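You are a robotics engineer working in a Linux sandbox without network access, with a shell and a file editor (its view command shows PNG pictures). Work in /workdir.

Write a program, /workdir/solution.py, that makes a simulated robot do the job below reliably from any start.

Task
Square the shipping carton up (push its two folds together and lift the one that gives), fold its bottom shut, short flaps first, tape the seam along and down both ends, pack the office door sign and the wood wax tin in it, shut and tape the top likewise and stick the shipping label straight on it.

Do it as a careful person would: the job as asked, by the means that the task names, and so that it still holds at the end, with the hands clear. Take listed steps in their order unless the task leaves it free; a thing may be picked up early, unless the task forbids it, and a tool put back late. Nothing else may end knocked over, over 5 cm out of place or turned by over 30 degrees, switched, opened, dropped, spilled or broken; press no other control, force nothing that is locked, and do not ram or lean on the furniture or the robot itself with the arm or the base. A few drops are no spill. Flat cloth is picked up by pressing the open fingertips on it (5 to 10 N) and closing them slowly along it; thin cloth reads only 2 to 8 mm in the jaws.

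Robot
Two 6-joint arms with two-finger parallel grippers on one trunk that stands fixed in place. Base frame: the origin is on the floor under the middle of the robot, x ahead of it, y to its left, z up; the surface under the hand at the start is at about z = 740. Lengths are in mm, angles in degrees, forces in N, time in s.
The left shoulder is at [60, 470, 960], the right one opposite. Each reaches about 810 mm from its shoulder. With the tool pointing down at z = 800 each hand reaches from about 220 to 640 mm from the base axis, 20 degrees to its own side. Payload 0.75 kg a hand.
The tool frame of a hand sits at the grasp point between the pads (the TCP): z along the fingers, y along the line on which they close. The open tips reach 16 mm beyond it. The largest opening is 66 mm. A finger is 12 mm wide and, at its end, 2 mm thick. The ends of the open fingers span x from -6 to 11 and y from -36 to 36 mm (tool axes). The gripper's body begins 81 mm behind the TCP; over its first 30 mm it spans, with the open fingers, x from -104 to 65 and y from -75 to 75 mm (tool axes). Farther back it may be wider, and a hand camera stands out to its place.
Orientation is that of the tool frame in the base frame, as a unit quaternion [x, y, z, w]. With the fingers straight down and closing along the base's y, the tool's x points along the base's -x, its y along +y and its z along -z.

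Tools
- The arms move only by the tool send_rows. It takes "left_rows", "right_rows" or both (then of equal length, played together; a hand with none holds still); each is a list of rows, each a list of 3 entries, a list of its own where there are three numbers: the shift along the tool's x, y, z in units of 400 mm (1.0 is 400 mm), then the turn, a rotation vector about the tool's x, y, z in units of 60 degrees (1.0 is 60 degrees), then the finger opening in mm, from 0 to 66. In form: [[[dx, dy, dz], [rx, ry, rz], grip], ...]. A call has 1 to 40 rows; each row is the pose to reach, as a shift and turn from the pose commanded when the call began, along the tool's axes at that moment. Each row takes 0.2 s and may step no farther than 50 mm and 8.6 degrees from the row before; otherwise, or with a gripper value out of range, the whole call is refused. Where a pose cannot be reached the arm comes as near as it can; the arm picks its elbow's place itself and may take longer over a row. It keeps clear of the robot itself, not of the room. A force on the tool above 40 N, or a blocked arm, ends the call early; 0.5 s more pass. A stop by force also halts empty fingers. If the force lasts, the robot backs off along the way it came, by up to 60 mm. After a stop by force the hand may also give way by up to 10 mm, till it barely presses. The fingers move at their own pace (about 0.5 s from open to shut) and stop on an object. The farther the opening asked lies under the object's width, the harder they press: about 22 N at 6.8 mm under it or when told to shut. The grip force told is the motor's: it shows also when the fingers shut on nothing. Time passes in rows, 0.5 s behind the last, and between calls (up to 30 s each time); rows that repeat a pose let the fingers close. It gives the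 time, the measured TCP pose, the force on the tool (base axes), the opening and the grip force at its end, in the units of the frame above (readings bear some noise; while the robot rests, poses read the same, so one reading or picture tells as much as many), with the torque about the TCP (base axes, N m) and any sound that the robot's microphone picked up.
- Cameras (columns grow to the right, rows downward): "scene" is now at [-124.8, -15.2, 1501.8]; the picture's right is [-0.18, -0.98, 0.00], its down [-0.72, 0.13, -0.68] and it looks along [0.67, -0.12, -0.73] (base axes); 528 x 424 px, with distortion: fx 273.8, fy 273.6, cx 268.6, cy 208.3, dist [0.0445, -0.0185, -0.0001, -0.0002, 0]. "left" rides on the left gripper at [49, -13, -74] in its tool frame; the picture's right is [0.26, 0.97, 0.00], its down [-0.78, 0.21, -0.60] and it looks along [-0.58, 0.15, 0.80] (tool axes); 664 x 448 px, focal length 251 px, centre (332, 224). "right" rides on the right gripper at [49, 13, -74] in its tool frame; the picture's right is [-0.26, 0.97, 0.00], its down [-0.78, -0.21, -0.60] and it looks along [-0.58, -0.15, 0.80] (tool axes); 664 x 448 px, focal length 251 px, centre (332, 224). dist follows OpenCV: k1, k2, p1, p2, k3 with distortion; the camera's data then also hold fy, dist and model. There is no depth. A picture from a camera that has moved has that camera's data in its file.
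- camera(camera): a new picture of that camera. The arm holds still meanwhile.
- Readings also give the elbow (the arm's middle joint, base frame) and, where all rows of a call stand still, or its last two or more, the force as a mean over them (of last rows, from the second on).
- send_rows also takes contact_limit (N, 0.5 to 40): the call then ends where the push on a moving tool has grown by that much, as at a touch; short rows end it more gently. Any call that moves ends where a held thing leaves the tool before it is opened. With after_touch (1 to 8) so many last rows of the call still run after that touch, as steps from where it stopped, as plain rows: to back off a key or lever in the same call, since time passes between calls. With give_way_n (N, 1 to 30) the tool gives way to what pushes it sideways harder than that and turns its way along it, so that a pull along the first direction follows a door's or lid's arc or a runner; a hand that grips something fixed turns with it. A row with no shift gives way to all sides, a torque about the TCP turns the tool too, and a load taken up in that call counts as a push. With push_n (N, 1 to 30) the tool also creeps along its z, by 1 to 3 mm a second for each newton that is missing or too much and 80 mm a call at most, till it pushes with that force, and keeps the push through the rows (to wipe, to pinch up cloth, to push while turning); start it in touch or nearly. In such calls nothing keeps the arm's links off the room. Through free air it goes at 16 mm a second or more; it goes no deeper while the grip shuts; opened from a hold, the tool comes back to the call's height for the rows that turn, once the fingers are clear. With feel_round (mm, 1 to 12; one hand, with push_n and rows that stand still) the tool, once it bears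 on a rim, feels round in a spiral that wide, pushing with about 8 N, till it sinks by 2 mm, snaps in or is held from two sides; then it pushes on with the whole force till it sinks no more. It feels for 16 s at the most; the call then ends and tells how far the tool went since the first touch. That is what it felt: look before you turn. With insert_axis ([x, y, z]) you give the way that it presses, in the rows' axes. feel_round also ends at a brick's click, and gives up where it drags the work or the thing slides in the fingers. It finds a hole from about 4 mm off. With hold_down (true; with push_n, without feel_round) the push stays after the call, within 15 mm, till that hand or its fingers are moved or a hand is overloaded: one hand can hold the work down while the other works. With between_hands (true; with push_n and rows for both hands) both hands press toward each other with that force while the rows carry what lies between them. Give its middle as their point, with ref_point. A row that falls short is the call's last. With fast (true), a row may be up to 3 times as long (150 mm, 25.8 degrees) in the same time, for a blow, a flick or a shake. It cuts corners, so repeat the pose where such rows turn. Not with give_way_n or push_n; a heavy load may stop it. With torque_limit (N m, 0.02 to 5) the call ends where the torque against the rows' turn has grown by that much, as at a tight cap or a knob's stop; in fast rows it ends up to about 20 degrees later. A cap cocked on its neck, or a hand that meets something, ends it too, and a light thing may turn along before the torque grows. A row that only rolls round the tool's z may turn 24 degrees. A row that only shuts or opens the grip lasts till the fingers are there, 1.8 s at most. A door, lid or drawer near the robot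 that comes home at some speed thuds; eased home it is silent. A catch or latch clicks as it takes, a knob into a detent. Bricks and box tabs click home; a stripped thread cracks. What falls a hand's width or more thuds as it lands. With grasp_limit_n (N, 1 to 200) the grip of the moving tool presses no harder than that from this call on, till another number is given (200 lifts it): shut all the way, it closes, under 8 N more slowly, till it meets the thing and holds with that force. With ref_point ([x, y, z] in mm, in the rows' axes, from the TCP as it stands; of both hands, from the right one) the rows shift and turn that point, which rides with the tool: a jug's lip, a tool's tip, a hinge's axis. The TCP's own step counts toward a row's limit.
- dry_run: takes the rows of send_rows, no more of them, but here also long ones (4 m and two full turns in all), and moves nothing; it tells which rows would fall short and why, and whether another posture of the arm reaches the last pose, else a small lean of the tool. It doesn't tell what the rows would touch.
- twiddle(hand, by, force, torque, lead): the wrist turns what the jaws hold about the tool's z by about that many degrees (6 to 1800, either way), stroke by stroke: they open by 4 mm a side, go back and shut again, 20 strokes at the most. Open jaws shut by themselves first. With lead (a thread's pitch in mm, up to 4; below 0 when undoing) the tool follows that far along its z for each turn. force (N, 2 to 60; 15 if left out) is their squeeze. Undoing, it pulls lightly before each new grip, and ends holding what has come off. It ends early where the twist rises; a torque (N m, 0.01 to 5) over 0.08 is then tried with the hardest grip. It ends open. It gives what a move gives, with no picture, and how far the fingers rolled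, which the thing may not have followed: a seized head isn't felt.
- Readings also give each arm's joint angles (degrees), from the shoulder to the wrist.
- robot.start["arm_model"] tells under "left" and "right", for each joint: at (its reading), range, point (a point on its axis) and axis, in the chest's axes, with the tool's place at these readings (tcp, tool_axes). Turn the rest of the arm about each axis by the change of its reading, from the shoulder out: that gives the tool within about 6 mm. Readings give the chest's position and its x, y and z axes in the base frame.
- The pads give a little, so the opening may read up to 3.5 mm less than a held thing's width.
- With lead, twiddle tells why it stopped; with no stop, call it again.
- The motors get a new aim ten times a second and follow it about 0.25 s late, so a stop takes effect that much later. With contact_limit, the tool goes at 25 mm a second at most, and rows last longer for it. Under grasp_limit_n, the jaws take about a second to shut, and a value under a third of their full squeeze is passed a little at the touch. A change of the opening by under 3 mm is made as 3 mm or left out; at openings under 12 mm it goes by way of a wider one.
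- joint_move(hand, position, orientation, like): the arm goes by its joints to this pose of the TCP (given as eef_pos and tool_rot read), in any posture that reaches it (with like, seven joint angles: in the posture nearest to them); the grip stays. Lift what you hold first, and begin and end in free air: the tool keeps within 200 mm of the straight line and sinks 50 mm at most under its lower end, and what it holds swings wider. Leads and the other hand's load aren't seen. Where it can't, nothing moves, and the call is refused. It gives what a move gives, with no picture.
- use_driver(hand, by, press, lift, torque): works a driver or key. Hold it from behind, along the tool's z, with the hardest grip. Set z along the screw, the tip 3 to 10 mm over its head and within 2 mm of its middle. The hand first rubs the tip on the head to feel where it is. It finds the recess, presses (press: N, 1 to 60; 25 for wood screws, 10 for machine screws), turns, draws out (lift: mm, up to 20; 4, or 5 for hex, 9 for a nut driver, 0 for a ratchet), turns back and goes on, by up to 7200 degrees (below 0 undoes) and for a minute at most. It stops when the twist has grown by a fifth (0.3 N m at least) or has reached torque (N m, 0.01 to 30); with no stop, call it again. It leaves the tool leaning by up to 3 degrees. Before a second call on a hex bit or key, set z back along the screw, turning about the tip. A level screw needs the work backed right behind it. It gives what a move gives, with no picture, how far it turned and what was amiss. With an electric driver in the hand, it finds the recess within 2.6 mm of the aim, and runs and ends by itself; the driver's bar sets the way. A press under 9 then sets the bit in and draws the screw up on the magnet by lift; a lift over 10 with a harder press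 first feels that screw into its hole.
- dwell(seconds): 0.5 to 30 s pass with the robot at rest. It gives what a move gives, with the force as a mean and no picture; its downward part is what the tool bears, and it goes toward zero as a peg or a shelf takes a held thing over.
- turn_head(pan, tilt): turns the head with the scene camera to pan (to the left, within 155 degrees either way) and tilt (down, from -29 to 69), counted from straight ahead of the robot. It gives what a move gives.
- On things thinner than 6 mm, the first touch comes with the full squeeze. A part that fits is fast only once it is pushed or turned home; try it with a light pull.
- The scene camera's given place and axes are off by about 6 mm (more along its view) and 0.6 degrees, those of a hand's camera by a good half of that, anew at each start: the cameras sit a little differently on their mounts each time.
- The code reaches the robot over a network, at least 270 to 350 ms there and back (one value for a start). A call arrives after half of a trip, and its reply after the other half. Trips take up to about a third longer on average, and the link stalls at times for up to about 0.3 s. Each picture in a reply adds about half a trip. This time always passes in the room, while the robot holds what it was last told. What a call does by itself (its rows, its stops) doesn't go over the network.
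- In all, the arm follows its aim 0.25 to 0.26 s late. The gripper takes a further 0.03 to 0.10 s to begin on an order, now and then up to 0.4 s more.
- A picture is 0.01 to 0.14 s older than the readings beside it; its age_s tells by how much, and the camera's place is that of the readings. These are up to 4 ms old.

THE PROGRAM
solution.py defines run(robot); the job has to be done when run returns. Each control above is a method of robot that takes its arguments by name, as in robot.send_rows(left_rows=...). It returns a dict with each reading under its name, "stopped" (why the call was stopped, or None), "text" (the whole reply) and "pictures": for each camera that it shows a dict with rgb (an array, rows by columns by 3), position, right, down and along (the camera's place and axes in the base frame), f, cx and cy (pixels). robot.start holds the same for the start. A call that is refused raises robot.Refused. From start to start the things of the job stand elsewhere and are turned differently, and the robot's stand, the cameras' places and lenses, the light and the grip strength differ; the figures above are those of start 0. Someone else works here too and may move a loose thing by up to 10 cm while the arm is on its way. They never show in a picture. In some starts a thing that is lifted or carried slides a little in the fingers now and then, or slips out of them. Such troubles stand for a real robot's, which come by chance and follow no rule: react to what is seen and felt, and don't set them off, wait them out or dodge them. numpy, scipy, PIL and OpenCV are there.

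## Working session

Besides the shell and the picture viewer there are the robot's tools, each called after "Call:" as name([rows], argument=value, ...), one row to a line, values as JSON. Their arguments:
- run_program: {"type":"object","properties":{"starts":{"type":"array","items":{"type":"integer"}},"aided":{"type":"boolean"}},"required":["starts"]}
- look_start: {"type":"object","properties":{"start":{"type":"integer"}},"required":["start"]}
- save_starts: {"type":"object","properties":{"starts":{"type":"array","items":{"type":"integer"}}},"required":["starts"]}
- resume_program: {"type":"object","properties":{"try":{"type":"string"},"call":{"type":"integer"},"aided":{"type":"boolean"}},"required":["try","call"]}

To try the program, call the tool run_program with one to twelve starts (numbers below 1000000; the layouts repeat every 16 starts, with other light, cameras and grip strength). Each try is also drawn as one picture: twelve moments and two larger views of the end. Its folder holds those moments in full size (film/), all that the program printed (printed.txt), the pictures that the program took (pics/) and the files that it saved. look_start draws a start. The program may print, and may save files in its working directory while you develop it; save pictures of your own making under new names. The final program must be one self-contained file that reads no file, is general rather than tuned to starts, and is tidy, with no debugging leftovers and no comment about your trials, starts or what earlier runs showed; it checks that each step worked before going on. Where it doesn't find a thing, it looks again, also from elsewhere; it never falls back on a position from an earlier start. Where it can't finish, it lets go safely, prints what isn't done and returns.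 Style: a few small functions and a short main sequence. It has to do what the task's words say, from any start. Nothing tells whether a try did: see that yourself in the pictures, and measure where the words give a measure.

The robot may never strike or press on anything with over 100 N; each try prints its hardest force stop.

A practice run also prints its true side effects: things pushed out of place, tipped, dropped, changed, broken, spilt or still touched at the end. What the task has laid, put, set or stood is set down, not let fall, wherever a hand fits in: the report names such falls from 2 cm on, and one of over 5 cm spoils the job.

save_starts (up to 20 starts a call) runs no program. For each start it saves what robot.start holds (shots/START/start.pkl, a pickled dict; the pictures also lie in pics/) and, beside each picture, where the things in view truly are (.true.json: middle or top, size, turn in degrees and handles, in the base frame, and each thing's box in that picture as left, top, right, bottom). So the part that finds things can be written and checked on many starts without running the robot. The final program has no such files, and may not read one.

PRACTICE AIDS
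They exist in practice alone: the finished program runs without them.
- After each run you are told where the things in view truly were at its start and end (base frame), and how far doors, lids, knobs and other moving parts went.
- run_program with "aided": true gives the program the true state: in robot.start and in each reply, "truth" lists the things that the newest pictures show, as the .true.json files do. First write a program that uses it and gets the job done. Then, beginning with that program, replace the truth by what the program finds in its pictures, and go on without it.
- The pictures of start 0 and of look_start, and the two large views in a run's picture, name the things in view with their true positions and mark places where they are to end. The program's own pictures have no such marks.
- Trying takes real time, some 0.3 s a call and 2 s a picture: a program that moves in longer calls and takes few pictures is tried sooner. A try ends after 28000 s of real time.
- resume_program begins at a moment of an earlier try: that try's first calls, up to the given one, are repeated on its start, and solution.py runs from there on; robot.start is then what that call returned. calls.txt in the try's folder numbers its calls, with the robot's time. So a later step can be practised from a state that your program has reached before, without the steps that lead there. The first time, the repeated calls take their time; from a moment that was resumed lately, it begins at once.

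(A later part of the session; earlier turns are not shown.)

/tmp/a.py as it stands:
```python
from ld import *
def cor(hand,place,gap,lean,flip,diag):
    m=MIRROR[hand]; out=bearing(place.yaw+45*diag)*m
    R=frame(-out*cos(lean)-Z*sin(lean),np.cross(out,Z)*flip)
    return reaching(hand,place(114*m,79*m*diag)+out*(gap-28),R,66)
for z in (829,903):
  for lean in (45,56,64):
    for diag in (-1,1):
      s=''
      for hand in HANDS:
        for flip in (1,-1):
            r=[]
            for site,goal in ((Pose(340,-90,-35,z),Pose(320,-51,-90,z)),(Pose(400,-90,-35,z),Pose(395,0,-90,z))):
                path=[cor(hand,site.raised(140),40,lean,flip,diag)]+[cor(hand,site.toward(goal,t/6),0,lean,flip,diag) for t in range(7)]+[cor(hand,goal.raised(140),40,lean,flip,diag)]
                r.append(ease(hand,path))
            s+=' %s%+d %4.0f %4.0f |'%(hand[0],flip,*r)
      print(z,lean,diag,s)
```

```bash
cd /workdir/dev; cat bench.py; sed -n 95,189p core.py
```

```text
# ---------------------------------------------------------------- the bench

FEEDER = TABLE + 75
TOPS = {lying: TABLE, inverted: TABLE + 181, upright: TABLE + 107}
LYING = [(lying, (shear,)) for shear in (2, 20, 40, 60, 80)]
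ERECT = [(inverted, (shear, 0, 0, 0, 0)) for shear in (70, 90, 110)]
SKEW, OPEN, SPREAD, HALF = (65, 0, 0, 0, 0), (90, 0, 0, 0, 0), (90, -14, 0, -14, 0), (90, -14, 90, -14, 0)
FOLDED, AJAR, SHUT = (90, -11, 90, -14, 90), (90, 50, 90, 50, 90), (90, 90, 90, 90, 90)


def grasp_axes(place):
    return frame(-Z * cos(14) + place.u * sin(14), place.v)


def grasp_ease(place):
    return ease('left', [(place(0, 0, 21), grasp_axes(place))])


class Thing:
    """A loose thing: its looks and bounds, the hand for it, its width in the jaws, and the part of the table to search."""

    def __init__(self, name, colour, shape, bounds, hand, width, region, turns):
        self.name, self.colour, self.shape, self.bounds = name, colour, shape, bounds
        self.hand, self.width, self.region, self.turns = hand, width, V(*region), turns
        self.place = self.home = self.axes = self.style = None
        self.held = False

    def outline(self, place=None):
        return (place or self.place).outline(*self.bounds)

    def sight(self, view, guess, reach, turns, shape=None):
        """Its place, if the view shows it within reach of the guess."""
        shape = shape or self.shape
        match, x = search(view, self.colour, shape, guess, reach, turns if len(self.turns) > 1 else [0])
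        radii = (4, 3, 2, 2) if view.name == 'scene' else (16, 8, 4, 3)
        x, count = view.fit(self.colour, shape, x, (15, 15, 8), radii)
        return Pose(*x) if match > .45 and count > 10 else None

    def carried(self, place, z):
        """The hand's pose that holds it that far above a place."""
        return reaching(self.hand, place(0, 0, 21 + z), rot(Z, place.yaw) @ self.axes, ahead=0)[:2]

    def take(self, bot):
        bot.grip(**{self.hand: 0}, hold=3)
        self.held = abs(bot.arms[self.hand].width - self.width) < 5
        check(self.held, 'the %s was missed' % self.name)

    def still_held(self, bot):
        self.held = self.held and bot.arms[self.hand].width > self.width - 8
        return self.held

    def let_go(self, bot, opening):
        check(self.still_held(bot), 'the %s has slipped from the hand' % self.name)
        self.held = False
        bot.grip(**{self.hand: opening})


class Bench:
    """What is known of the table and the things on it."""

    def __init__(self, bot):
        self.bot = bot
        self.edge = self.site = self.taping_site = self.box = self.shape = self.state = self.view = self.grip = None
        self.sign = Thing('door sign', 'wood', sign_shape, (-75, 75, -23, 23), 'left', 45, (430, 150, 0), range(-90, 90, 6))
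        self.tin = Thing('wax tin', 'lid', tin_shape, (-27, 27, -27, 27), 'left', 54, (430, 150, 0), [0])
        self.gun = Thing('tape gun', 'gun', gun_shape, (-154, 154, -62, 62), 'right', 22, (480, -520, 10), range(-80, 81, 5))
        self.label = Thing('label', 'paper', label_shape(FEEDER), (-57, 86, -60, 60), 'left', 0, (570, 130, 0),
                           range(-60, 61, 5))
        self.things = self.sign, self.tin, self.gun, self.label

    def obstacles(self, *spared):
        return np.vstack([thing.outline() for thing in self.things if thing.place and thing not in spared])

    def glance(self, hand, target):
        """A picture of the target from the hand's camera, high above it."""
        away = bearing(heading(target - SHOULDER[hand]))
        R = frame(-Z * cos(20) + away * sin(20), np.cross(Z, away))
        self.bot.fly(**{hand: reaching(hand, target - away * 90 + Z * 270, R, 66)})
        return self.bot.view(hand)

    def find(self, thing, view=None):
        """Looks for a thing with the scene camera, and then with a hand's camera from several places."""
        if view is None:
            self.bot.rest()
            view = self.bot.view('scene')
        place = thing.sight(view, thing.region, 180 if thing is self.label else 290, thing.turns)
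        for dx, dy in ((0, 0), (-100, 120), (100, 120), (-100, -120), (100, -120)):
            if place is None:
                guess = thing.region + V(dx, dy, 0)
                place = thing.sight(self.glance(thing.hand, V(*guess[:2], TABLE)), guess, 140, thing.turns)
        check(place, 'the %s is not to be seen' % thing.name)
        thing.place = place
        return place

    def close_in(self, thing, hover):
        """Brings the hand to hover(place) over a thing, and follows the thing if it is not where it was."""
        for _ in range(5):
            before = thing.place
            self.bot.fly(**{thing.hand: hover(before)})
            place = thing.sight(self.bot.view(thing.hand), before.values, 120, range(-40, 41, 5))
            thing.place = place or self.find(thing)
            if place and place.near(before, 15, 8):
                return place
        raise Trouble('the %s does not stay in sight' % thing.name)

    def sight_carton(self, view, states, guess, reach, turns):
        """How well the view bears out the best of these states, and its shape and values."""
        def fitted(shape, state):
            x = search(view, 'card', shape, V(*guess, *state), reach, turns, 5)[1]
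            x[2] = x[2] if shape is lying else wrap(x[2] + 60, 180) - 60
            x = search(view, 'card', shape, x, 40, range(-10, 11, 5))[1]
            x = view.fit('card', shape, x, (15, 15, 6, 10, 15, 15, 15, 15)[:len(x)], (6, 4, 3, 2, 2))[0]
            return view.bears_out('card', shape(x)), shape, x

        return max((fitted(*state) for state in states), key=lambda option: option[0])

    def carton(self, *states, clear=True):
        """Finds the carton, in one of these states, with the hands out of the way. Gives the middle of its top."""
        if clear:
            self.bot.rest()
        view = self.view = self.bot.view('scene')
        looks = [(30, range(-10, 11, 5)), (130, range(-40, 41, 5))] + [(280, range(a, a + 45, 5)) for a in (-90, -45, 0, 45)]
        best = 0,
        for reach, turns in looks if clear else looks[:2]:
            if best[0] < .75:
                seen = self.sight_carton(view, states, self.box.values, reach, turns)
                best = seen if seen[0] > best[0] + .08 else best
        share, shape, x = best
        check(share > (.5 if clear else .3), 'the carton is not as it should be')
        self.shape, self.state, self.box = shape, x[3:], Pose(*x[:3], TOPS[shape])
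        return self.box

    def lies_folded(self, hand):
        """Whether the short flap on that side lay level when the carton was last seen.

        The far one is then brighter than the gap before it. The near one is lit like the far one, not like its wall.
        """
        def light(us, z):
            points = np.array([self.box(u, v, z) for u in us for v in range(-20, 51, 10)])
            return np.log(np.median(self.view.at(self.view.light, points)) + 1)

        far, gap, near, wall = light((55, 70, 85), 0), light((15, 22), 0), light((-95, -80, -65), 0), light([-114], -25)
        return far - gap > .55 if hand == 'right' else abs(near - far) < abs(near - wall) + .05

    def lies_shut(self):
        """Whether the carton, as last seen, has an even top, with no dark gap or raised flap."""
        points = np.array([self.box(u, v) for u in range(5, 96, 15) for v in (-55, -35, -15, 15, 35, 55)])
        light = self.view.at(self.view.light, points) + 1
        return np.mean(abs(np.log(light / np.median(light))) < .3) > .88

    def taped(self):
        """The share of the seam, and of the end in view, that had tape on both sides when the carton was last seen."""
        line = [self.box(u) for u in range(-105, 106, 15)]
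        for end in -1, 1:
            if self.box.local(self.view.eye)[0] * end > 300:
                line += [self.box(114 * end, 0, z) for z in (-10, -20, -30)]
        warm = self.view.at(self.view.warm, np.array([[p + self.box.v * v for v in (-8, 8, -52, 52)] for p in line]))
        return np.mean(warm[:, :2].min(1) - warm[:, 2:].mean(1) > .1)

    def labelled(self):
        """The label's place, if it lay on the carton when that was last seen."""
        top = self.box.o[2]
        place = self.label.sight(self.view, self.box.values, 70, range(-30, 31, 5), label_shape(top))
        return place and place.at(top)

    def holds(self, thing):
        """Whether a look from above shows the thing in the open carton."""
        view = self.glance('left', self.box(0, 0, -90))
        floor = np.array([self.box(u, v, -78) for u in range(-90, 91, 4) for v in range(-56, 57, 4)])
        return view.at(view.colours[thing.colour][1], floor).mean() > thing.width * thing.bounds[1] / 50000

    def hover(self, **goals):
        """Flies to the carton, and makes sure that it is still where it was seen."""
        self.bot.fly(**goals)
        view, x = self.bot.view('scene'), np.r_[self.box.values, self.state]
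        here, around = (search(view, 'card', self.shape, x, reach, turns)[0]
                        for reach, turns in ((6, [0]), (120, range(-30, 31, 6))))
        check(here > around - .07, 'the carton has been moved')

    def free_spot(self, thing):
        """A bare place on the left of the table, clear of the work on the carton."""
        xs, ys = np.arange(150, 750, 4), np.arange(150, 600, 4)
        view = self.bot.view('scene')
        bare = view.at(view.table, level_grid(xs, ys, TABLE)) > .5
        room = cv2.distanceTransform(cv2.medianBlur(bare.astype(np.uint8), 3), cv2.DIST_L2, 3) * 4

        def clearance(spot):
            cells = ((thing.outline(spot)[:, :2] - 150) / 4).round().astype(int)
            return min(room[cells[:, 1], cells[:, 0]].min(), spot.gap(self.obstacles(thing), *thing.bounds), 36)

        def merit(spot):
            return clearance(spot) + min(grasp_ease(spot), 10) - abs(spot.o[1] - 330) / 10 - (spot.o[0] - self.edge) / 12

        spot = max((Pose(x, y, 0) for x in range(int(self.edge) + 50, 620, 10) for y in range(280, 430, 10)), key=merit)
        check(clearance(spot) > 12, 'there is no room for the %s' % thing.name)
        return spot


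def calibrate(bot, bench):
    """Looks at the flat carton from many sides, to learn the errors of the arms and the cameras."""
    bot.call('turn_head', pan=0, tilt=54)
    for hand in HANDS:
        bot.view(hand)
    bot.rest()
    views = [bot.view('scene')]
    match, flat = search(views[0], 'card', flat_carton, V(450, -120, -90), 280, range(-70, 71, 4))
    check(match > .6, 'the flat carton is not to be seen')
    for k in range(8):
        poses = {hand: survey_pose(hand, k, Pose(*flat)(75)) for hand in HANDS}
        poses = {hand: pose for hand, pose in poses.items() if pose}
        if poses:
            bot.fly(**poses)
        views += [bot.view(hand) for hand in poses]
    bot.rest()
    views.append(bot.view('scene'))
    errors, counts = solve_errors(views, flat)
    check(min(counts[0], counts[-1], np.percentile(counts, 20)) > 45, 'the views of the carton disagree')
    bot.correct(errors)
    bench.box = Pose(*flat)


def survey(bot, bench):
    """Finds the table's near edge and the things on it."""
    bot.rest()
    view, xs = bot.view('scene'), np.arange(150, 450, 2)
    share = view.at(view.table, level_grid(xs, np.arange(-400, 341, 20), TABLE)).mean(0)
    bench.edge = float(xs[gaussian_filter1d(share, 4, order=1).argmax()])
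    far = max(bench.edge - 265, 0)
    bench.site, bench.taping_site = Pose(340 + far, -90, -35), Pose(340 + far, -130 - .6 * far, -41 - .11 * far)
    for thing in bench.things:
        bench.find(thing, view)
        return Pose(*self.o[:2], self.yaw + by, self.o[2])

    def toward(self, other, t):
        x, y, z = self.o + (other.o - self.o) * t
        return Pose(x, y, self.yaw + (other.yaw - self.yaw) * t, z)

    def near(self, other, mm, degrees):
        return norm((self.o - other.o)[:2]) < mm and abs(wrap(self.yaw - other.yaw, 180)) < degrees

    def local(self, points):
        return (np.asarray(points) - self.o) @ np.column_stack([self.u, self.v, Z])

    def outline(self, u0, u1, v0, v1):
        corners = [self(u0, v0), self(u1, v0), self(u1, v1), self(u0, v1), self(u0, v0)]
        return np.vstack([np.linspace(a, b, int(norm(b - a) / 15) + 2) for a, b in zip(corners, corners[1:])])

    def gap(self, points, u0, u1, v0, v1):
        """Distance of the nearest point from a rectangle; negative inside."""
        u, v = self.local(points).T[:2]
        du, dv = np.maximum(u0 - u, u - u1), np.maximum(v0 - v, v - v1)
        return float((np.hypot(np.maximum(du, 0), np.maximum(dv, 0)) + np.minimum(np.maximum(du, dv), 0)).min())


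# ---------------------------------------------------------------- arm model

SHOULDER = {'left': V(60, 470, 960), 'right': V(60, -470, 960)}
MIRROR = {'left': -1, 'right': 1}
FLANGE = frame(X, Y)
REACH = 602.0
FRICTION = 2.5
STIFFNESS = V(1.5, 4.5, 3.5, 1.0, 2.5, 0.2)
LOW, HIGH = V(-170, -100, 20, -172, -102, -172), V(170, 68.5, 170, 172, 123, 172)


def links(hand, q):
    """Elbow, wrist, TCP and tool axes at the joint angles q."""
    s = MIRROR[hand]
    waist = rot(Z, s * q[0])
    elbow = SHOULDER[hand] + waist @ rot(Y, q[1]) @ V(60, 0, 300)
    R = waist @ rot(Y, q[1] + q[2] - 90)
    wrist = elbow + 300 * R[:, 0]
    R = R @ rot(X, s * q[3]) @ rot(Y, q[4]) @ rot(X, s * q[5])
    return elbow, wrist, wrist + 200 * R[:, 0], R @ FLANGE


def forward(hand, q):
    return links(hand, q)[2:]


def inverse(hand, p, R, bend):
    """Joint angles for a tool pose, with the wrist bent down (bend 1) or up (-1); beyond reach, for the nearest."""
    s, w = MIRROR[hand], p - 200 * R[:, 2] - SHOULDER[hand]
    d, upper, kink = np.clip(norm(w), 50, REACH), np.hypot(60, 300), np.arctan2(60, 300)
    q0 = heading(w)
    q1 = np.degrees(np.arctan2(norm(w[:2]), w[2]) - np.arccos((upper ** 2 + d * d - 9e4) / (2 * upper * d)) - kink)
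    q2 = 180 - np.degrees(np.arccos((upper ** 2 + 9e4 - d * d) / (600 * upper)) - kink)
    M = (rot(Z, q0) @ rot(Y, q1 + q2 - 90)).T @ R @ FLANGE.T
    a, b, c = np.degrees([np.arctan2(bend * M[1, 0], -bend * M[2, 0]), np.arccos(np.clip(M[0, 0], -1, 1)),
                          np.arctan2(bend * M[0, 1], bend * M[0, 2])])
    return V(s * q0, q1, q2, s * a, bend * b, s * c)


def spare_reach(hand, p, R):
    return REACH - norm(p - 200 * R[:, 2] - SHOULDER[hand])


def ease(hand, poses):
    """How far (degrees, or twice as many mm) a path stays from the arm's limits and from a straight wrist."""
    least, last = 99.0, None
    for p, R, *_ in poses:
        q = inverse(hand, p, R, 1)
        if last is not None and np.abs(q - last).max() > 170:
            return -50
        least, last = min(least, spare_reach(hand, p, R) / 2, (q - LOW).min(), (HIGH - q).min(), q[4] - 8), q
    return least


def loaded(hand, p, R, *loads):
    """The pose to command so that the soft arm stands at (p, R) while it exerts these (force, point) loads."""
    q, torque = inverse(hand, p, R, 1), np.zeros(6)
    p, R = forward(hand, q)
    for k, nudge in enumerate(np.eye(6) * .1):
        p2, R2 = forward(hand, q + nudge)
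        torque[k] = sum(force @ (p2 + R2 @ R.T @ (point - p) - point) for force, point in loads) / np.radians(100)
    return forward(hand, q + torque / STIFFNESS)


def reaching(hand, point, R, grip=None, ahead=TIP, force=None):
    """The waypoint with the fingertips at the point, exerting that force. Far out, the hand leans to its shoulder."""
    for _ in range(30):
        if spare_reach(hand, point - ahead * R[:, 2], R) > 14:
            break
        R = rot(np.cross(R[:, 2], point - SHOULDER[hand]), 1) @ R
    p = point - ahead * R[:, 2]
    return (p, R, grip) if force is None else (*loaded(hand, p, R, (force, point)), grip)
```

```bash
cd /workdir/dev; cat vision.py; cat a.py; cat dbg.py | head -150
```

```text
# ---------------------------------------------------------------- vision

def level_grid(xs, ys, z):
    xs, ys = np.meshgrid(xs, ys)
    return np.dstack([xs, ys, np.full(xs.shape, z)])


PLATE = 185.0
TABLE_TINT = V(.865, .985, 1.15)
TABLE_TOP = level_grid(np.arange(330, 650, 5), np.arange(-500, 340, 5), TABLE).reshape(-1, 3)


class View:
    """A picture with the place and axes of its camera, and its colours."""

    def __init__(self, picture, name, q, error, gains=None):
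        self.name, self.q = name, q
        self.given = V(*picture['position']), np.column_stack([picture[way] for way in ('right', 'down', 'along')])
        self.eye, self.axes = true_camera(self, error)
        self.focal, self.centre = V(picture['f'], picture.get('fy', picture['f'])), V(picture['cx'], picture['cy'])
        self.dist = picture.get('dist', np.zeros(5))
        rgb = cv2.GaussianBlur(picture['rgb'].astype(np.float32), (0, 0), .6)
        self.gains = self.white_balance(rgb) if gains is None else gains
        r, g, b = (rgb * self.gains).astype(np.float32).transpose(2, 0, 1)
        warm, red, light = (r - b) / (r + b + 20), (r - g) / (r + g + 20), (r + g + b) / 3
        rosy, table = (r - 2 * g + b) / (r + g + 30), (warm < -.05) & (light > 35)
        bare = self.at(light, TABLE_TOP)[self.at(table, TABLE_TOP) > .9]
        usual = np.median(bare) if len(bare) > 50 else 120
        white = (light > min(1.35 * usual, 225)) & (abs(warm) < .09)
        self.warm, self.light, self.table = warm, light, table
        self.colours = {
            'card': (r - b, (warm > .07) & (red < .2), table),
            'wood': (r - b, (warm > .12) & (red > .15) & (red < .33), table),
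            'gun': (r - b, (warm > .2) & (red > .17), warm < .15),
            'red': (rosy * 200, rosy > .19, rosy < .19),
            'lid': (g - b, (warm > .01) & (red < .085) & (light > .9 * usual), warm < .01),
            'paper': (light, white, ~white),
        }

    def white_balance(self, rgb):
        """The gains that give the bluest part of the table top its known tint."""
        seen = np.column_stack([self.at(rgb[..., k], TABLE_TOP) for k in range(3)])
        seen = seen[(seen.sum(1) > 150) & (seen.max(1) < 245)]
        if len(seen) < 100:
            return np.ones(3)
        warm = seen[:, 0] / seen[:, 2]
        tint = np.median(seen[warm < np.percentile(warm, 45)], 0)
        return np.clip(TABLE_TINT * tint.mean() / tint, .85, 1.15)

    def sees(self, points):
        return (points - self.eye) @ self.axes

    def pixels(self, seen):
        xy = seen[..., :2] / np.maximum(seen[..., 2:], 1)
        r2 = np.minimum((xy ** 2).sum(-1, keepdims=True), 2.5)
        return self.centre + self.focal * xy * (1 + r2 * (self.dist[0] + r2 * (self.dist[1] + r2 * self.dist[4])))

    def sample(self, image, pixels):
        return map_coordinates(image.astype(np.float32), [pixels[..., 1], pixels[..., 0]], order=1)

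    def at(self, image, points):
        return self.sample(image, self.pixels(self.sees(points)))

    def shadow(self, points, z):
        """Where the lines of sight to these points meet a level plane."""
        return (self.eye + (points - self.eye) * (z - self.eye[2]) / (points[:, 2:] - self.eye[2]))[:, :2]

    def fit(self, colour, shape, guess, spread, radii):
        x, (count,) = refine([self], colour, lambda x: [[self.sees(solid) for solid in shape(x)]], guess, spread, radii)
        return x, count

    def bears_out(self, colour, solids):
        """The share of the solids' outline that is an edge of their colour.

        Gaps, slivers and what the robot's own plate hides don't count.
        """
        contrast, inside, _ = self.colours[colour]
        seen, body = [self.sees(solid) for solid in solids], np.zeros(inside.shape, np.uint8)
        for solid in seen:
            cv2.fillConvexPoly(body, cv2.convexHull(self.pixels(solid).round().astype(np.int32)), 1)
        weights, normals = self.outline(seen)
        within, beyond = (self.pixels(weights @ np.vstack(seen)) + normals * k for k in (-2, 2))
        body = binary_fill_holes(body)
        counts = (self.sample(body, within * 1.5 - beyond / 2) > .9) & (self.sample(body, beyond) < .5)
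        counts &= self.shadow(weights @ np.vstack(solids), TABLE)[:, 0] > PLATE + 45
        falls = self.sample(contrast / (self.light + 20), within) / 2 > self.sample(contrast / (self.light + 20), beyond)
        return self.sample(inside, within) @ (falls & counts) / (counts.sum() + 1)

    def outline(self, solids):
        """Points on the outline of convex solids (camera axes), as weights of their corners, and the outward ways."""
        flat = [self.focal * s[:, :2] / np.maximum(s[:, 2:], 1) for s in solids]
        starts = np.cumsum([0] + [len(s) for s in solids])
        hulls, samples, normals = [], [], []
        for s, xy, start in zip(solids, flat, starts):
            if s[:, 2].min() < 8:
                continue
            ring = cv2.convexHull(xy.astype(np.float32), returnPoints=False).ravel()
            sides = xy[np.roll(ring, -1)] - xy[ring]
            lengths = np.hypot(*sides.T)
            out = sides[:, ::-1] * V(1, -1) / np.maximum(lengths, 1e-6)[:, None]
            hulls.append((out, (out * xy[ring]).sum(1)))
            for i, j, length, n in zip(ring, np.roll(ring, -1), lengths, out):
                count = min(int(length / 2.5 + .7), 20)
                samples += [(start + i, start + j, (k + .5) / count) for k in range(count)]
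                normals += [n] * count
        weights, normals = np.zeros((len(samples), starts[-1])), np.reshape(normals, (-1, 2))
        for row, (i, j, t) in zip(weights, samples):
            row[[i, j]] = 1 - t, t
        seen = weights @ np.vstack(solids)
        free = np.ones(len(seen), bool)
        for step in (.03, 3):
            probe = self.focal * seen[:, :2] / seen[:, 2:] + normals * step
            for out, limit in hulls:
                free &= (probe @ out.T - limit).max(1) > 0
        return weights[free], normals[free]

    def edges(self, solids, colour, radius):
        """The outline's points for which the picture shows an edge nearby, their outward ways and the edges' pixels."""
        contrast, inside, outside = self.colours[colour]
        weights, normals = self.outline(solids)
        steps = np.arange(-radius - 3, radius + 3.1, .5)
        line = self.pixels(weights @ np.vstack(solids))[:, None] + normals[:, None] * steps[:, None]
        fall = -gaussian_filter1d(self.sample(contrast, line), 1.2, order=1)
        fits = (self.sample(inside, line[:, 2:-10]) > .5) & (self.sample(outside, line[:, 11:-1]) > .5)
        peak = (fall[:, 6:-6] >= fall[:, 5:-7]) & (fall[:, 6:-6] > fall[:, 7:-5])
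        score = fall[:, 6:-6] * fits * peak / (1 + (steps[6:-6] / radius) ** 2)
        found = np.flatnonzero(score.max(1, initial=0) > 1)
        k = score[found].argmax(1) + 6
        before, top, after = (fall[found, k + i] for i in (-1, 0, 1))
        shift = (before - after) / (before - 2 * top + after) / 4
        return weights[found], normals[found], line[found, k] + normals[found] * shift[:, None]


def refine(views, colour, seen, guess, spread, radii):
    """Fits the values x, known to lie about spread from the guess, so that the outlines seen(x) meet the edges.

    seen(x) gives the solids in each view's camera axes. Also returns the number of edge points met in each view.
    """
    x, spread = V(*guess), V(*spread)
    for radius in radii:
        marks = [view.edges(solids, colour, radius) for view, solids in zip(views, seen(x))]

        def offsets(x):
            return [((view.pixels(weights @ np.vstack(solids)) - pixels) * normals).sum(1)
                    for view, solids, (weights, normals, pixels) in zip(views, seen(x), marks)]

        error = np.concatenate(offsets(x))
        slopes = np.column_stack([np.concatenate(offsets(x + nudge / 100)) - error for nudge in np.diag(spread)]) * 100
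        step = np.zeros(len(x))
        for scale in np.geomspace(radius, max(radius / 6, .5), 8):
            trusted = slopes.T / (1 + ((error + slopes @ step) / scale) ** 2) / max(scale, 1.5) ** 2
            step = -np.linalg.solve(trusted @ slopes + np.eye(len(x)), trusted @ error + (x - guess) / spread)
        x = x + step * spread
    return x, [int((abs(e) < 1).sum()) for e in offsets(x)]


def search(view, colour, shape, guess, reach, turns, cell=3):
    """Where, within reach of the guess (x, y, yaw, ...), the shape best covers its colour, and how well (up to 1)."""
    _, inside, outside = view.colours[colour]
    corners = np.vstack(shape(guess))
    z = corners[:, 2].mean()

    def shadow(points):
        return view.shadow(points, z) - guess[:2]

    size, far = int(np.hypot(*shadow(corners).T).max() / cell * 1.1) + 6, int(reach / cell)
    grid = np.arange(-size - far, size + far + 1) * cell
    score = view.at(inside * 1. - outside, level_grid(guess[0] + grid, guess[1] + grid, z))
    best = -1, guess
    for turn in turns:
        x = V(*guess[:2], guess[2] + turn, *guess[3:])
        mask = np.zeros((2 * size + 1,) * 2, np.float32)
        for solid in shape(x):
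            cv2.fillConvexPoly(mask, cv2.convexHull((shadow(solid) / cell + size).round().astype(np.int32)), 1)
        stencil = 2 * mask - cv2.dilate(mask, np.ones((9, 9)))
        _, match, _, place = cv2.minMaxLoc(cv2.matchTemplate(score, stencil / abs(stencil).sum(), cv2.TM_CCORR))
        x[:2] += (V(*place) - far) * cell
        best = max(best, (match, x), key=lambda option: option[0])
    return best


# ---------------------------------------------------------------- shapes

def block(origin, *spans):
    """The corners of a block, given as (axis, from, to) three times."""
    (a, *da), (b, *db), (c, *dc) = spans
    return np.array([origin + a * i + b * j + c * k for i in da for j in db for k in dc])


def drum(centre, radius, *heights):
    ring = np.array([bearing(a) for a in range(0, 360, 15)]) * radius * 1.005
    return np.vstack([centre + ring + Z * z for z in heights])


def carton(shear, upper, lower):
    """Walls and flaps about the carton's middle: x along its length, z along its tube.

    The flaps' angles count inward, in the order: at -y, +x, +y, -x.
    """
    long, short = X * 110, bearing(shear) * 75
    folds = [-long - short, long - short, long + short, short - long]
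    solids = []
    for k in range(4):
        middle, half = (folds[k] + folds[k - 3]) / 2, (110, 75)[k % 2]
        along = (folds[k - 3] - middle) / half
        out = V(along[1], -along[0], 0)
        solids.append(block(middle, (along, -half, half), (out, 0, 4), (Z, -50.5, 50.5)))
        for up, angle in ((Z, upper[k]), (-Z, lower[k])):
            way, face = up * cos(angle) - out * sin(angle), out * cos(angle) + up * sin(angle)
            solids.append(block(middle + out * 2 + up * (50.5, 46.8)[k % 2], (along, 3 - half, half - 3), (way, 0, 76), (face, -2, 2)))
    return solids


def placed(solids, x, z=TABLE):
    return [solid @ rot(Z, x[2]).T + V(x[0], x[1], z) for solid in solids]


def lying(x):
    """The carton on a long wall: that wall's middle and yaw, and the shear."""
    centre = V(75 * cos(x[3]), 0, 4 + 75 * sin(x[3]))
    return placed([solid @ rot(X, 90).T + centre for solid in carton(x[3], [0] * 4, [0] * 4)], x)


def flat_carton(x):
    return lying(V(*x[:3], 2))


def inverted(x):
    """The carton standing on its open flaps: middle, yaw, shear and the upper flaps' angles."""
    return placed(carton(x[3], x[4:8], [0] * 4), x, TABLE + 126.5)


def upright(x):
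    """The carton on its shut bottom: middle, yaw, shear and the top flaps' angles."""
    return placed(carton(x[3], x[4:8], [90] * 4), x, TABLE + 52.5)


def sign_shape(x):
    return placed([block(0, (X, -75, 75), (Y, -22.5, 22.5), (Z, 0, 24))], x)


def tin_shape(x):
    return placed([drum(0, 24, 26)], x)


def bevelled(x0, x1, y0, y1, z0, z1):
    return np.vstack([block(0, (X, x0, x1), (Y, y0 + k, y1 - k), (Z, z0 + 3 - k, z1 - 3 + k)) for k in (0, 3)])


GUN_BODY = [drum(V(38, 8, 0), 54, -24, 25), bevelled(-151, -22, -28, -6.5, -15, 16)]
GUN_RED = [drum(V(41, 9, 0), 38.7, 21), bevelled(-152, -22, -28, -8.6, -14, 13)]


def gun_shape(x):
    return placed(GUN_BODY, x, TABLE + 29)


def label_shape(z, slope=0, ends=(-57, 57)):
    """The shape of the label at a height: flat, or the stretch of it that slopes down from the fingertips."""
    return lambda x: placed([block(0, (X * cos(slope) - Z * sin(slope), *ends), (Y, -38, 38), (Z, 0, .2))], x, z)


# ---------------------------------------------------------------- calibration

SURVEY = {'left': [(300, 230, 930), (430, 120, 1000), (270, 60, 1040), (400, 10, 900),
                   (450, 200, 920), (330, -40, 960), (260, 130, 900), (380, 90, 1060)],
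          'right': [(300, -130, 930), (450, -250, 1000), (280, -330, 1040), (440, -440, 900),
                    (420, -150, 920), (330, -420, 960), (250, -230, 900), (420, -300, 1060)]}


def survey_pose(hand, k, target):
    """A pose from which the hand's camera sees the target past the fingers, rolled further for each k."""
    p = V(*SURVEY[hand][k])
    q = inverse(hand, p, frame(target - p, Y), 1)
    R = forward(hand, V(*q[:5], 42 * k - 147))[1] @ rot(Y, 12)
    return (p, R, 0) if ease(hand, [(p, R)]) > 6 else None


def true_camera(view, error):
    """Where a picture was truly taken from, given the camera's error and, for a hand's camera, its arm's."""
    eye, axes = view.given
    if view.name in HANDS:
        (p, R), (p2, R2) = forward(view.name, view.q), forward(view.name, view.q + error[6:12])
        eye, axes = p2 + error[12:] + R2 @ R.T @ (eye - p), R2 @ R.T @ axes
    return eye + axes @ error[:3], axes @ turn_by(error[3:6])


def solve_errors(views, flat):
    """The errors of the cameras and arms that make all views agree on the flat carton, and the edge points met."""
    def errors(x):
        return {'scene': x[3:9], 'left': x[9:24], 'right': x[24:]}

    def seen(x):
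        solids, cameras = flat_carton(x), [true_camera(view, errors(x)[view.name]) for view in views]
        return [[(solid - eye) @ axes for solid in solids] for eye, axes in cameras]

    spread = [30, 30, 3, 6, 6, 9, .6, .6, .6] + [3, 3, 4, .4, .4, .4, .6, .4, .4, 2.5, 2.5, 3.5, 4, 4, 3] * 2
    x, counts = refine(views, 'card', seen, np.r_[flat, np.zeros(36)], spread, (50, 35, 20, 10, 5, 3, 2))
    return errors(x), counts
from ld import *
import re
class B(Bench):
    def __init__(s): pass
b=B()
ST=[(90,a,90,c,90) for a in (-12,20,50) for c in (-12,20,50)]+[SHUT]
for run in sorted(glob.glob('/workdir/runs/08[01]_*')):
    log=open(run+'/log.txt').read().splitlines(); ns={}
    for i,l in enumerate(log[:-1]):
        m=re.match(r'#(\d+) pic scene',l)
        if m and 'CARTON' in log[i+1]: ns[int(m.group(1))]=log[i+1]
    for v in load(run,['scene'],list(ns),[8,16]):
        if v.arms['left']['aim'][0][1]<400: continue
        shape=inverted if v.x['step']==8 else upright; k='bottom' if v.x['step']==8 else 'top'
        t=[v.th.get('shipping carton %s %s flap'%(w,k),{}).get('now',np.nan) for w in ('back','front')]
        t0=time.time(); r=[b.sight_carton(v,[(shape,s)],v.box.values,30,range(-10,11,5)) for s in ST]
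        r.sort(key=lambda o:-o[0]); best=r[0]; other=[o for o in r if abs(o[2][[4,6]]-best[2][[4,6]]).max()>15]
        print(run[-11:],v.n,'true',V(*t),'%.2f'%best[0],best[2][[4,6]],'next %.2f'%other[0][0],other[0][2][[4,6]],'%.1fs'%(time.time()-t0))


# ---------------------------------------------------------------- DEV ONLY
import pickle as _pk, base64 as _b64, traceback as _tb, json as _js
np.set_printoptions(precision=1, suppress=True, linewidth=190)
class _D: n=0; log={}; out=open('log.txt','w'); pics=[]; truth=None; t=0; known={}; step=0
def P_(*a): print(*a,file=_D.out,flush=True)
def T(name):
    for x in _D.truth or []:
        if x['name']==name: return x
def I_(v): return '['+' '.join('%d'%round(float(x)) for x in v)+']'
def tstate():
    o=[]
    for x in _D.truth or []:
        n=x['name']
        if n.startswith('shipping carton'):
            n=''.join(w[0] for w in n.split()[2:]) if 'back' not in n else 'B'+''.join(w[0] for w in n.split()[3:])
            if 'now' in x:
                if abs(x['now'])>1 and n not in('Bw','rw') and not(n.endswith('bf') and _D.step>10 and x['now']>86): o.append('%s=%.0f'%(n,x['now']))
            elif n=='': o.append('C%s y%.0f t%s'%(I_(x['centre']),x['yaw'],x.get('tilt')))
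    return ' '.join(sorted(o))
_call=Bot.call
def call(self,name,**a):
    r=_call(self,name,**a); _D.n+=1; _D.t=r.get('clock',_D.t)
    if r.get('truth'):
        _D.truth=r['truth']
        for x in r['truth']:
            if x['name'] in ('office door sign','wood wax tin','red tape gun','label feeder','leaflet','shipping label'):
                old=_D.known.get(x['name'])
                if old is not None and norm(V(*x['centre'])-old)>8 and not any(a.grip<1 for a in self.arms.values()) and (x['name'] in('label feeder','leaflet') or x['centre'][2]<775): P_('   MOVED',x['name'],I_(old),I_(x['centre']),x.get('tilt'))
                _D.known[x['name']]=V(*x['centre'])
    if name=='camera':
        _D.pics.append((_D.n,a['camera'],{k:v for k,v in r['pictures'][a['camera']].items() if k!='rgb'},_pk.loads(_pk.dumps({h:x.__dict__ for h,x in self.arms.items()})),_D.truth,dict(errors=self.errors,gains=self.gains.get(a['camera']),bench=_bs(_D.bench),step=_D.step)))
        cv2.imwrite('p%03d_%s.png'%(_D.n,a['camera']),r['pictures'][a['camera']]['rgb'][:,:,::-1])
        if _D.step: P_('#%d pic %s'%(_D.n,a['camera']))
    ex=[l for l in r['text'].split('\n') if not l.startswith(('left_','right_','chest','head','clock','left joints','right joints','taken','stops so','stopped'))]
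    if ex: P_('   !',' | '.join(ex)[:200])
    return r
Bot.call=call
_play=Bot.play
def play(self,dense,options):
    st=_play(self,dense,options)
    s='#%d %.0fs %s'%(_D.n,_D.t,next((f.name for f in _tb.extract_stack()[::-1] if f.name not in('play','rise','push_on','move','fly','hover','rest','grip','settle','go','take','let_go','press_down')),''))
    for h in dense:
        a=self.arms[h]; m=-a.miss()
        s+=' %s%s e%s F%s w%.0f'%(h[0].upper(),I_(a.pose[0]),I_(m[:3]),I_(a.force),a.width)
    if _D.step: P_(s,('STOP '+st[11:70]) if st else '',tstate())
    return st
Bot.play=play
_tp=Bench.taped
def taped(self):
    line=[self.box(u) for u in range(-105,106,15)]+[self.box(-114,0,z) for z in range(-10,-61,-10)]
    w=self.view.at(self.view.warm,np.array([[p+self.box.v*v for v in range(-52,53,2)] for p in line])); e=w-(w[:,:1]+w[:,-1:])/2; m=e>.13
    r=_tp(self); P_('   TAPED',r,I_(100*np.minimum(e[:,22],e[:,30])),'mid',I_([(np.arange(-52,53,2)[k].mean() if k.any() else 99) for k in m[[0,3,7,11,14,16]]])); return r
Bench.taped=taped
_hd=Bench.holds
def holds(self,thing):
    g=self.glance; vs=[]; self.glance=lambda *a:(vs.append(g(*a)),vs[0])[1]
    r=_hd(self,thing); del self.glance; floor=np.array([self.box(u,v,-78) for u in range(-90,91,4) for v in range(-56,57,4)])
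    P_('   HOLDS',thing.name,r,['%.3f'%vs[0].at(vs[0].colours[c][1],floor).mean() for c in('wood','lid')]); return r
Bench.holds=holds
def _pv(p): return None if p is None else (*p.values,p.o[2])
def _vp(v): return None if v is None else Pose(*v)
def _bs(b): return dict(edge=b.edge,site=_pv(b.site),box=_pv(b.box),shape=b.shape and b.shape.__name__,state=b.state,grip=b.grip,things=[(_pv(t.place),_pv(t.home),t.held) for t in b.things])
def _restore(b,s):
    b.edge,b.site,b.box,b.shape,b.state,b.grip=s['edge'],_vp(s['site']),_vp(s['box']),s['shape'] and globals()[s['shape']],s['state'],s['grip']
    if b.edge: far=max(b.edge-265,0); b.taping_site=Pose(340 + far, -130 - .6 * far, -41 - .11 * far)
    for t,(p,h,held) in zip(b.things,s['things']): t.place,t.home,t.held=_vp(p),_vp(h),held
def _mark(bot,bench):
    _D.log[_D.n]=_pk.dumps(({h:a.__dict__ for h,a in bot.arms.items()},bot.errors,bot.gains,_bs(bench),_D.n,_D.step))
    _pk.dump(_D.log,open('states.pkl','wb')); _pk.dump(_D.pics,open('pics.pkl','wb'))
def tbox():
    c=T('shipping carton inside')
    if c and c['top'][2]>800: return V(*c['top'][:2]),c['yaw']
    c=T('shipping carton inside'); a,b=T('shipping carton'),T('shipping carton back wall')
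    if a and b and a.get('tilt',0)>60: return (V(*a['centre'])+V(*b['centre']))[:2]/2,a['yaw']
    if a and a.get('tilt',0)<30 and c: return (V(*c['top'])+bearing(c['yaw']+90)*45)[:2],c['yaw']
_sc=Bench.sight_carton
def sight_carton(self,view,states,guess,reach,turns):
    m,shape,x=r=_sc(self,view,states,guess,reach,turns); t=tbox()
    P_('   CARTON %s %.2f'%(shape.__name__,m),I_(x),'err '+I_([*(x[:2]-t[0]),wrap(x[2]-t[1],180)]) if t else '',tstate())
    return r
Bench.sight_carton=sight_carton
_TN={'door sign':'office door sign','wax tin':'wood wax tin','tape gun':'red tape gun','label':'shipping label'}
_sight=Thing.sight
def sight(self,view,guess,reach,turns,shape=None):
    p=_sight(self,view,guess,reach,turns,shape); t=T(_TN[self.name]); m=search(view,self.colour,shape or self.shape,guess,reach,turns if len(self.turns)>1 else [0])[0]
    P_('   SIGHT',self.name,view.name,'%.2f'%m,p and I_(p.values),'err '+str(V(*(p.o[:2]-t['centre'][:2]),wrap(p.yaw-t['yaw']-90*(self.name=='label'),180)*(self.name!='wax tin'))) if p and t else t and t['centre'])
    return p
Thing.sight=sight
_sg=sight_grip
def sight_grip(bot,bench):
    try: _sg(bot,bench)
    finally:
        g=T('red tape gun'); e=''
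        if g:
            (p,R),(A,pt)=bot.right.pose,gun_grip(bench.grip); e=R.T@(p-R@A.T@pt-V(*g['centre']))
        P_('   GRIP',bench.grip,e)
_go=Taper.go
def troller(self):
    g,c=T('red tape gun'),T('shipping carton inside')
    if not(g and c and g.get('handles')): return ''
    b=self.bench.box; tb=Pose(*c['top'][:2],b.yaw+wrap(c['yaw']-b.yaw,180),b.o[2]); R=self.bot.right.pose[1]@gun_grip(self.bench.grip)[0].T
    d=unit(V(*g['centre'])-V(*g['handles'][0])); n=unit(R[:,2]-d*(d@R[:,2])); x=rot(n,-10.2)@d; y=np.cross(n,x)
    return 'true %s slope %.0f box %s'%(I_(tb.local(V(*g['centre'])+x*141.5-y*50.5)),np.degrees(np.arctan2(-x[2],x@tb.u)),I_([*b.local(tb.o)[:2],tb.yaw-b.yaw]))
def go(self,*a,**k):
    h=len(self.bot.heard); r=_go(self,*a,**k); P_('   roller',I_(a),I_(r),troller(self),'F'+I_(self.bot.right.force@np.column_stack([self.bench.box.u,self.bench.box.v,Z])),'w%.0f'%self.bot.right.width,self.bot.heard[h:]); return r
Taper.go=go
CAMP={'left':V(49,-13,-74),'right':V(49,13,-74)}
def camaxes(h):
    s=1 if h=='left' else -1
    a=unit(V(-.58,.15*s,.8)); r=unit(V(.26*s,.97,0)); r=unit(r-a*(r@a)); return np.column_stack([r,np.cross(a,r),a])
def dview(h,eye,target,up):
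    a=unit(target-eye); r=unit(np.cross(a,up)); R=np.column_stack([r,np.cross(a,r),a])@camaxes(h).T
    return eye-R@CAMP[h],R
def look(b,h,eye,target):
    opts=[]
    for a in range(0,360,30):
        d=unit(target-eye); up=rot(d,a)@unit(np.cross(d,Y+X*.1)); p=dview(h,eye,target,up); opts.append((min(ease(h,[p]),20)+min(p[0][2]-TIP-780,0)+min((p[0]+p[1]@V(-104,0,-95))[2]-800,0)-norm(turn_of(p[1].T@b.arms[h].aim[1]))/30,p))
    e,p=max(opts,key=lambda o:o[0])
    if e>-3: b.fly(**{h:p}); b.view(h); b.move(**{h:(b.arms[h].aim[0]+Z*80,)})
def run(robot):
    global TRIES; TRIES=globals().get('DEVTRIES',2)
    st=robot.start; extra=0
    if 'left_eef_pos' not in st:
        st=robot.dwell(seconds=.5); extra=1; r0=robot
        class W:
            start=st
            def __getattr__(s,k): return getattr(r0,k)
        robot=W()
    bot=Bot(robot); bench=_D.bench=Bench(bot); _D.truth=st.get('truth')
    if globals().get('RESUME'):
        arms,bot.errors,bot.gains,s,_D.n,_D.step=_pk.loads(_b64.b64decode(RESUME)); _D.n+=extra; _restore(bench,s)
        for h in HANDS: bot.arms[h].__dict__.update(arms[h])
    steps=plan(bench); out=[]
    try:
        if 'exp' in globals(): exp(bot,bench); globals().setdefault('LAST',0)
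        while _D.step<min(len(steps),globals().get('LAST',99)):
            name,step,*args=steps[_D.step]; _mark(bot,bench); P_('=== %d %s #%d %.0fs'%(_D.step,name,_D.n,_D.t))
            def logged(*a):
                try: step(*a)
                except Trouble as t: P_('*** TROUBLE',t); raise
            if not persist(bot,bench,logged,*args): print('FAILED at',name); P_('*** FAILED'); break
            _D.step+=1
    except Exception:
        P_(_tb.format_exc()); print(_tb.format_exc()[-600:])
    _mark(bot,bench); P_('=== end %d #%d %.0fs'%(_D.step,_D.n,_D.t)); print('step',_D.step,'%.0fs'%_D.t)
```

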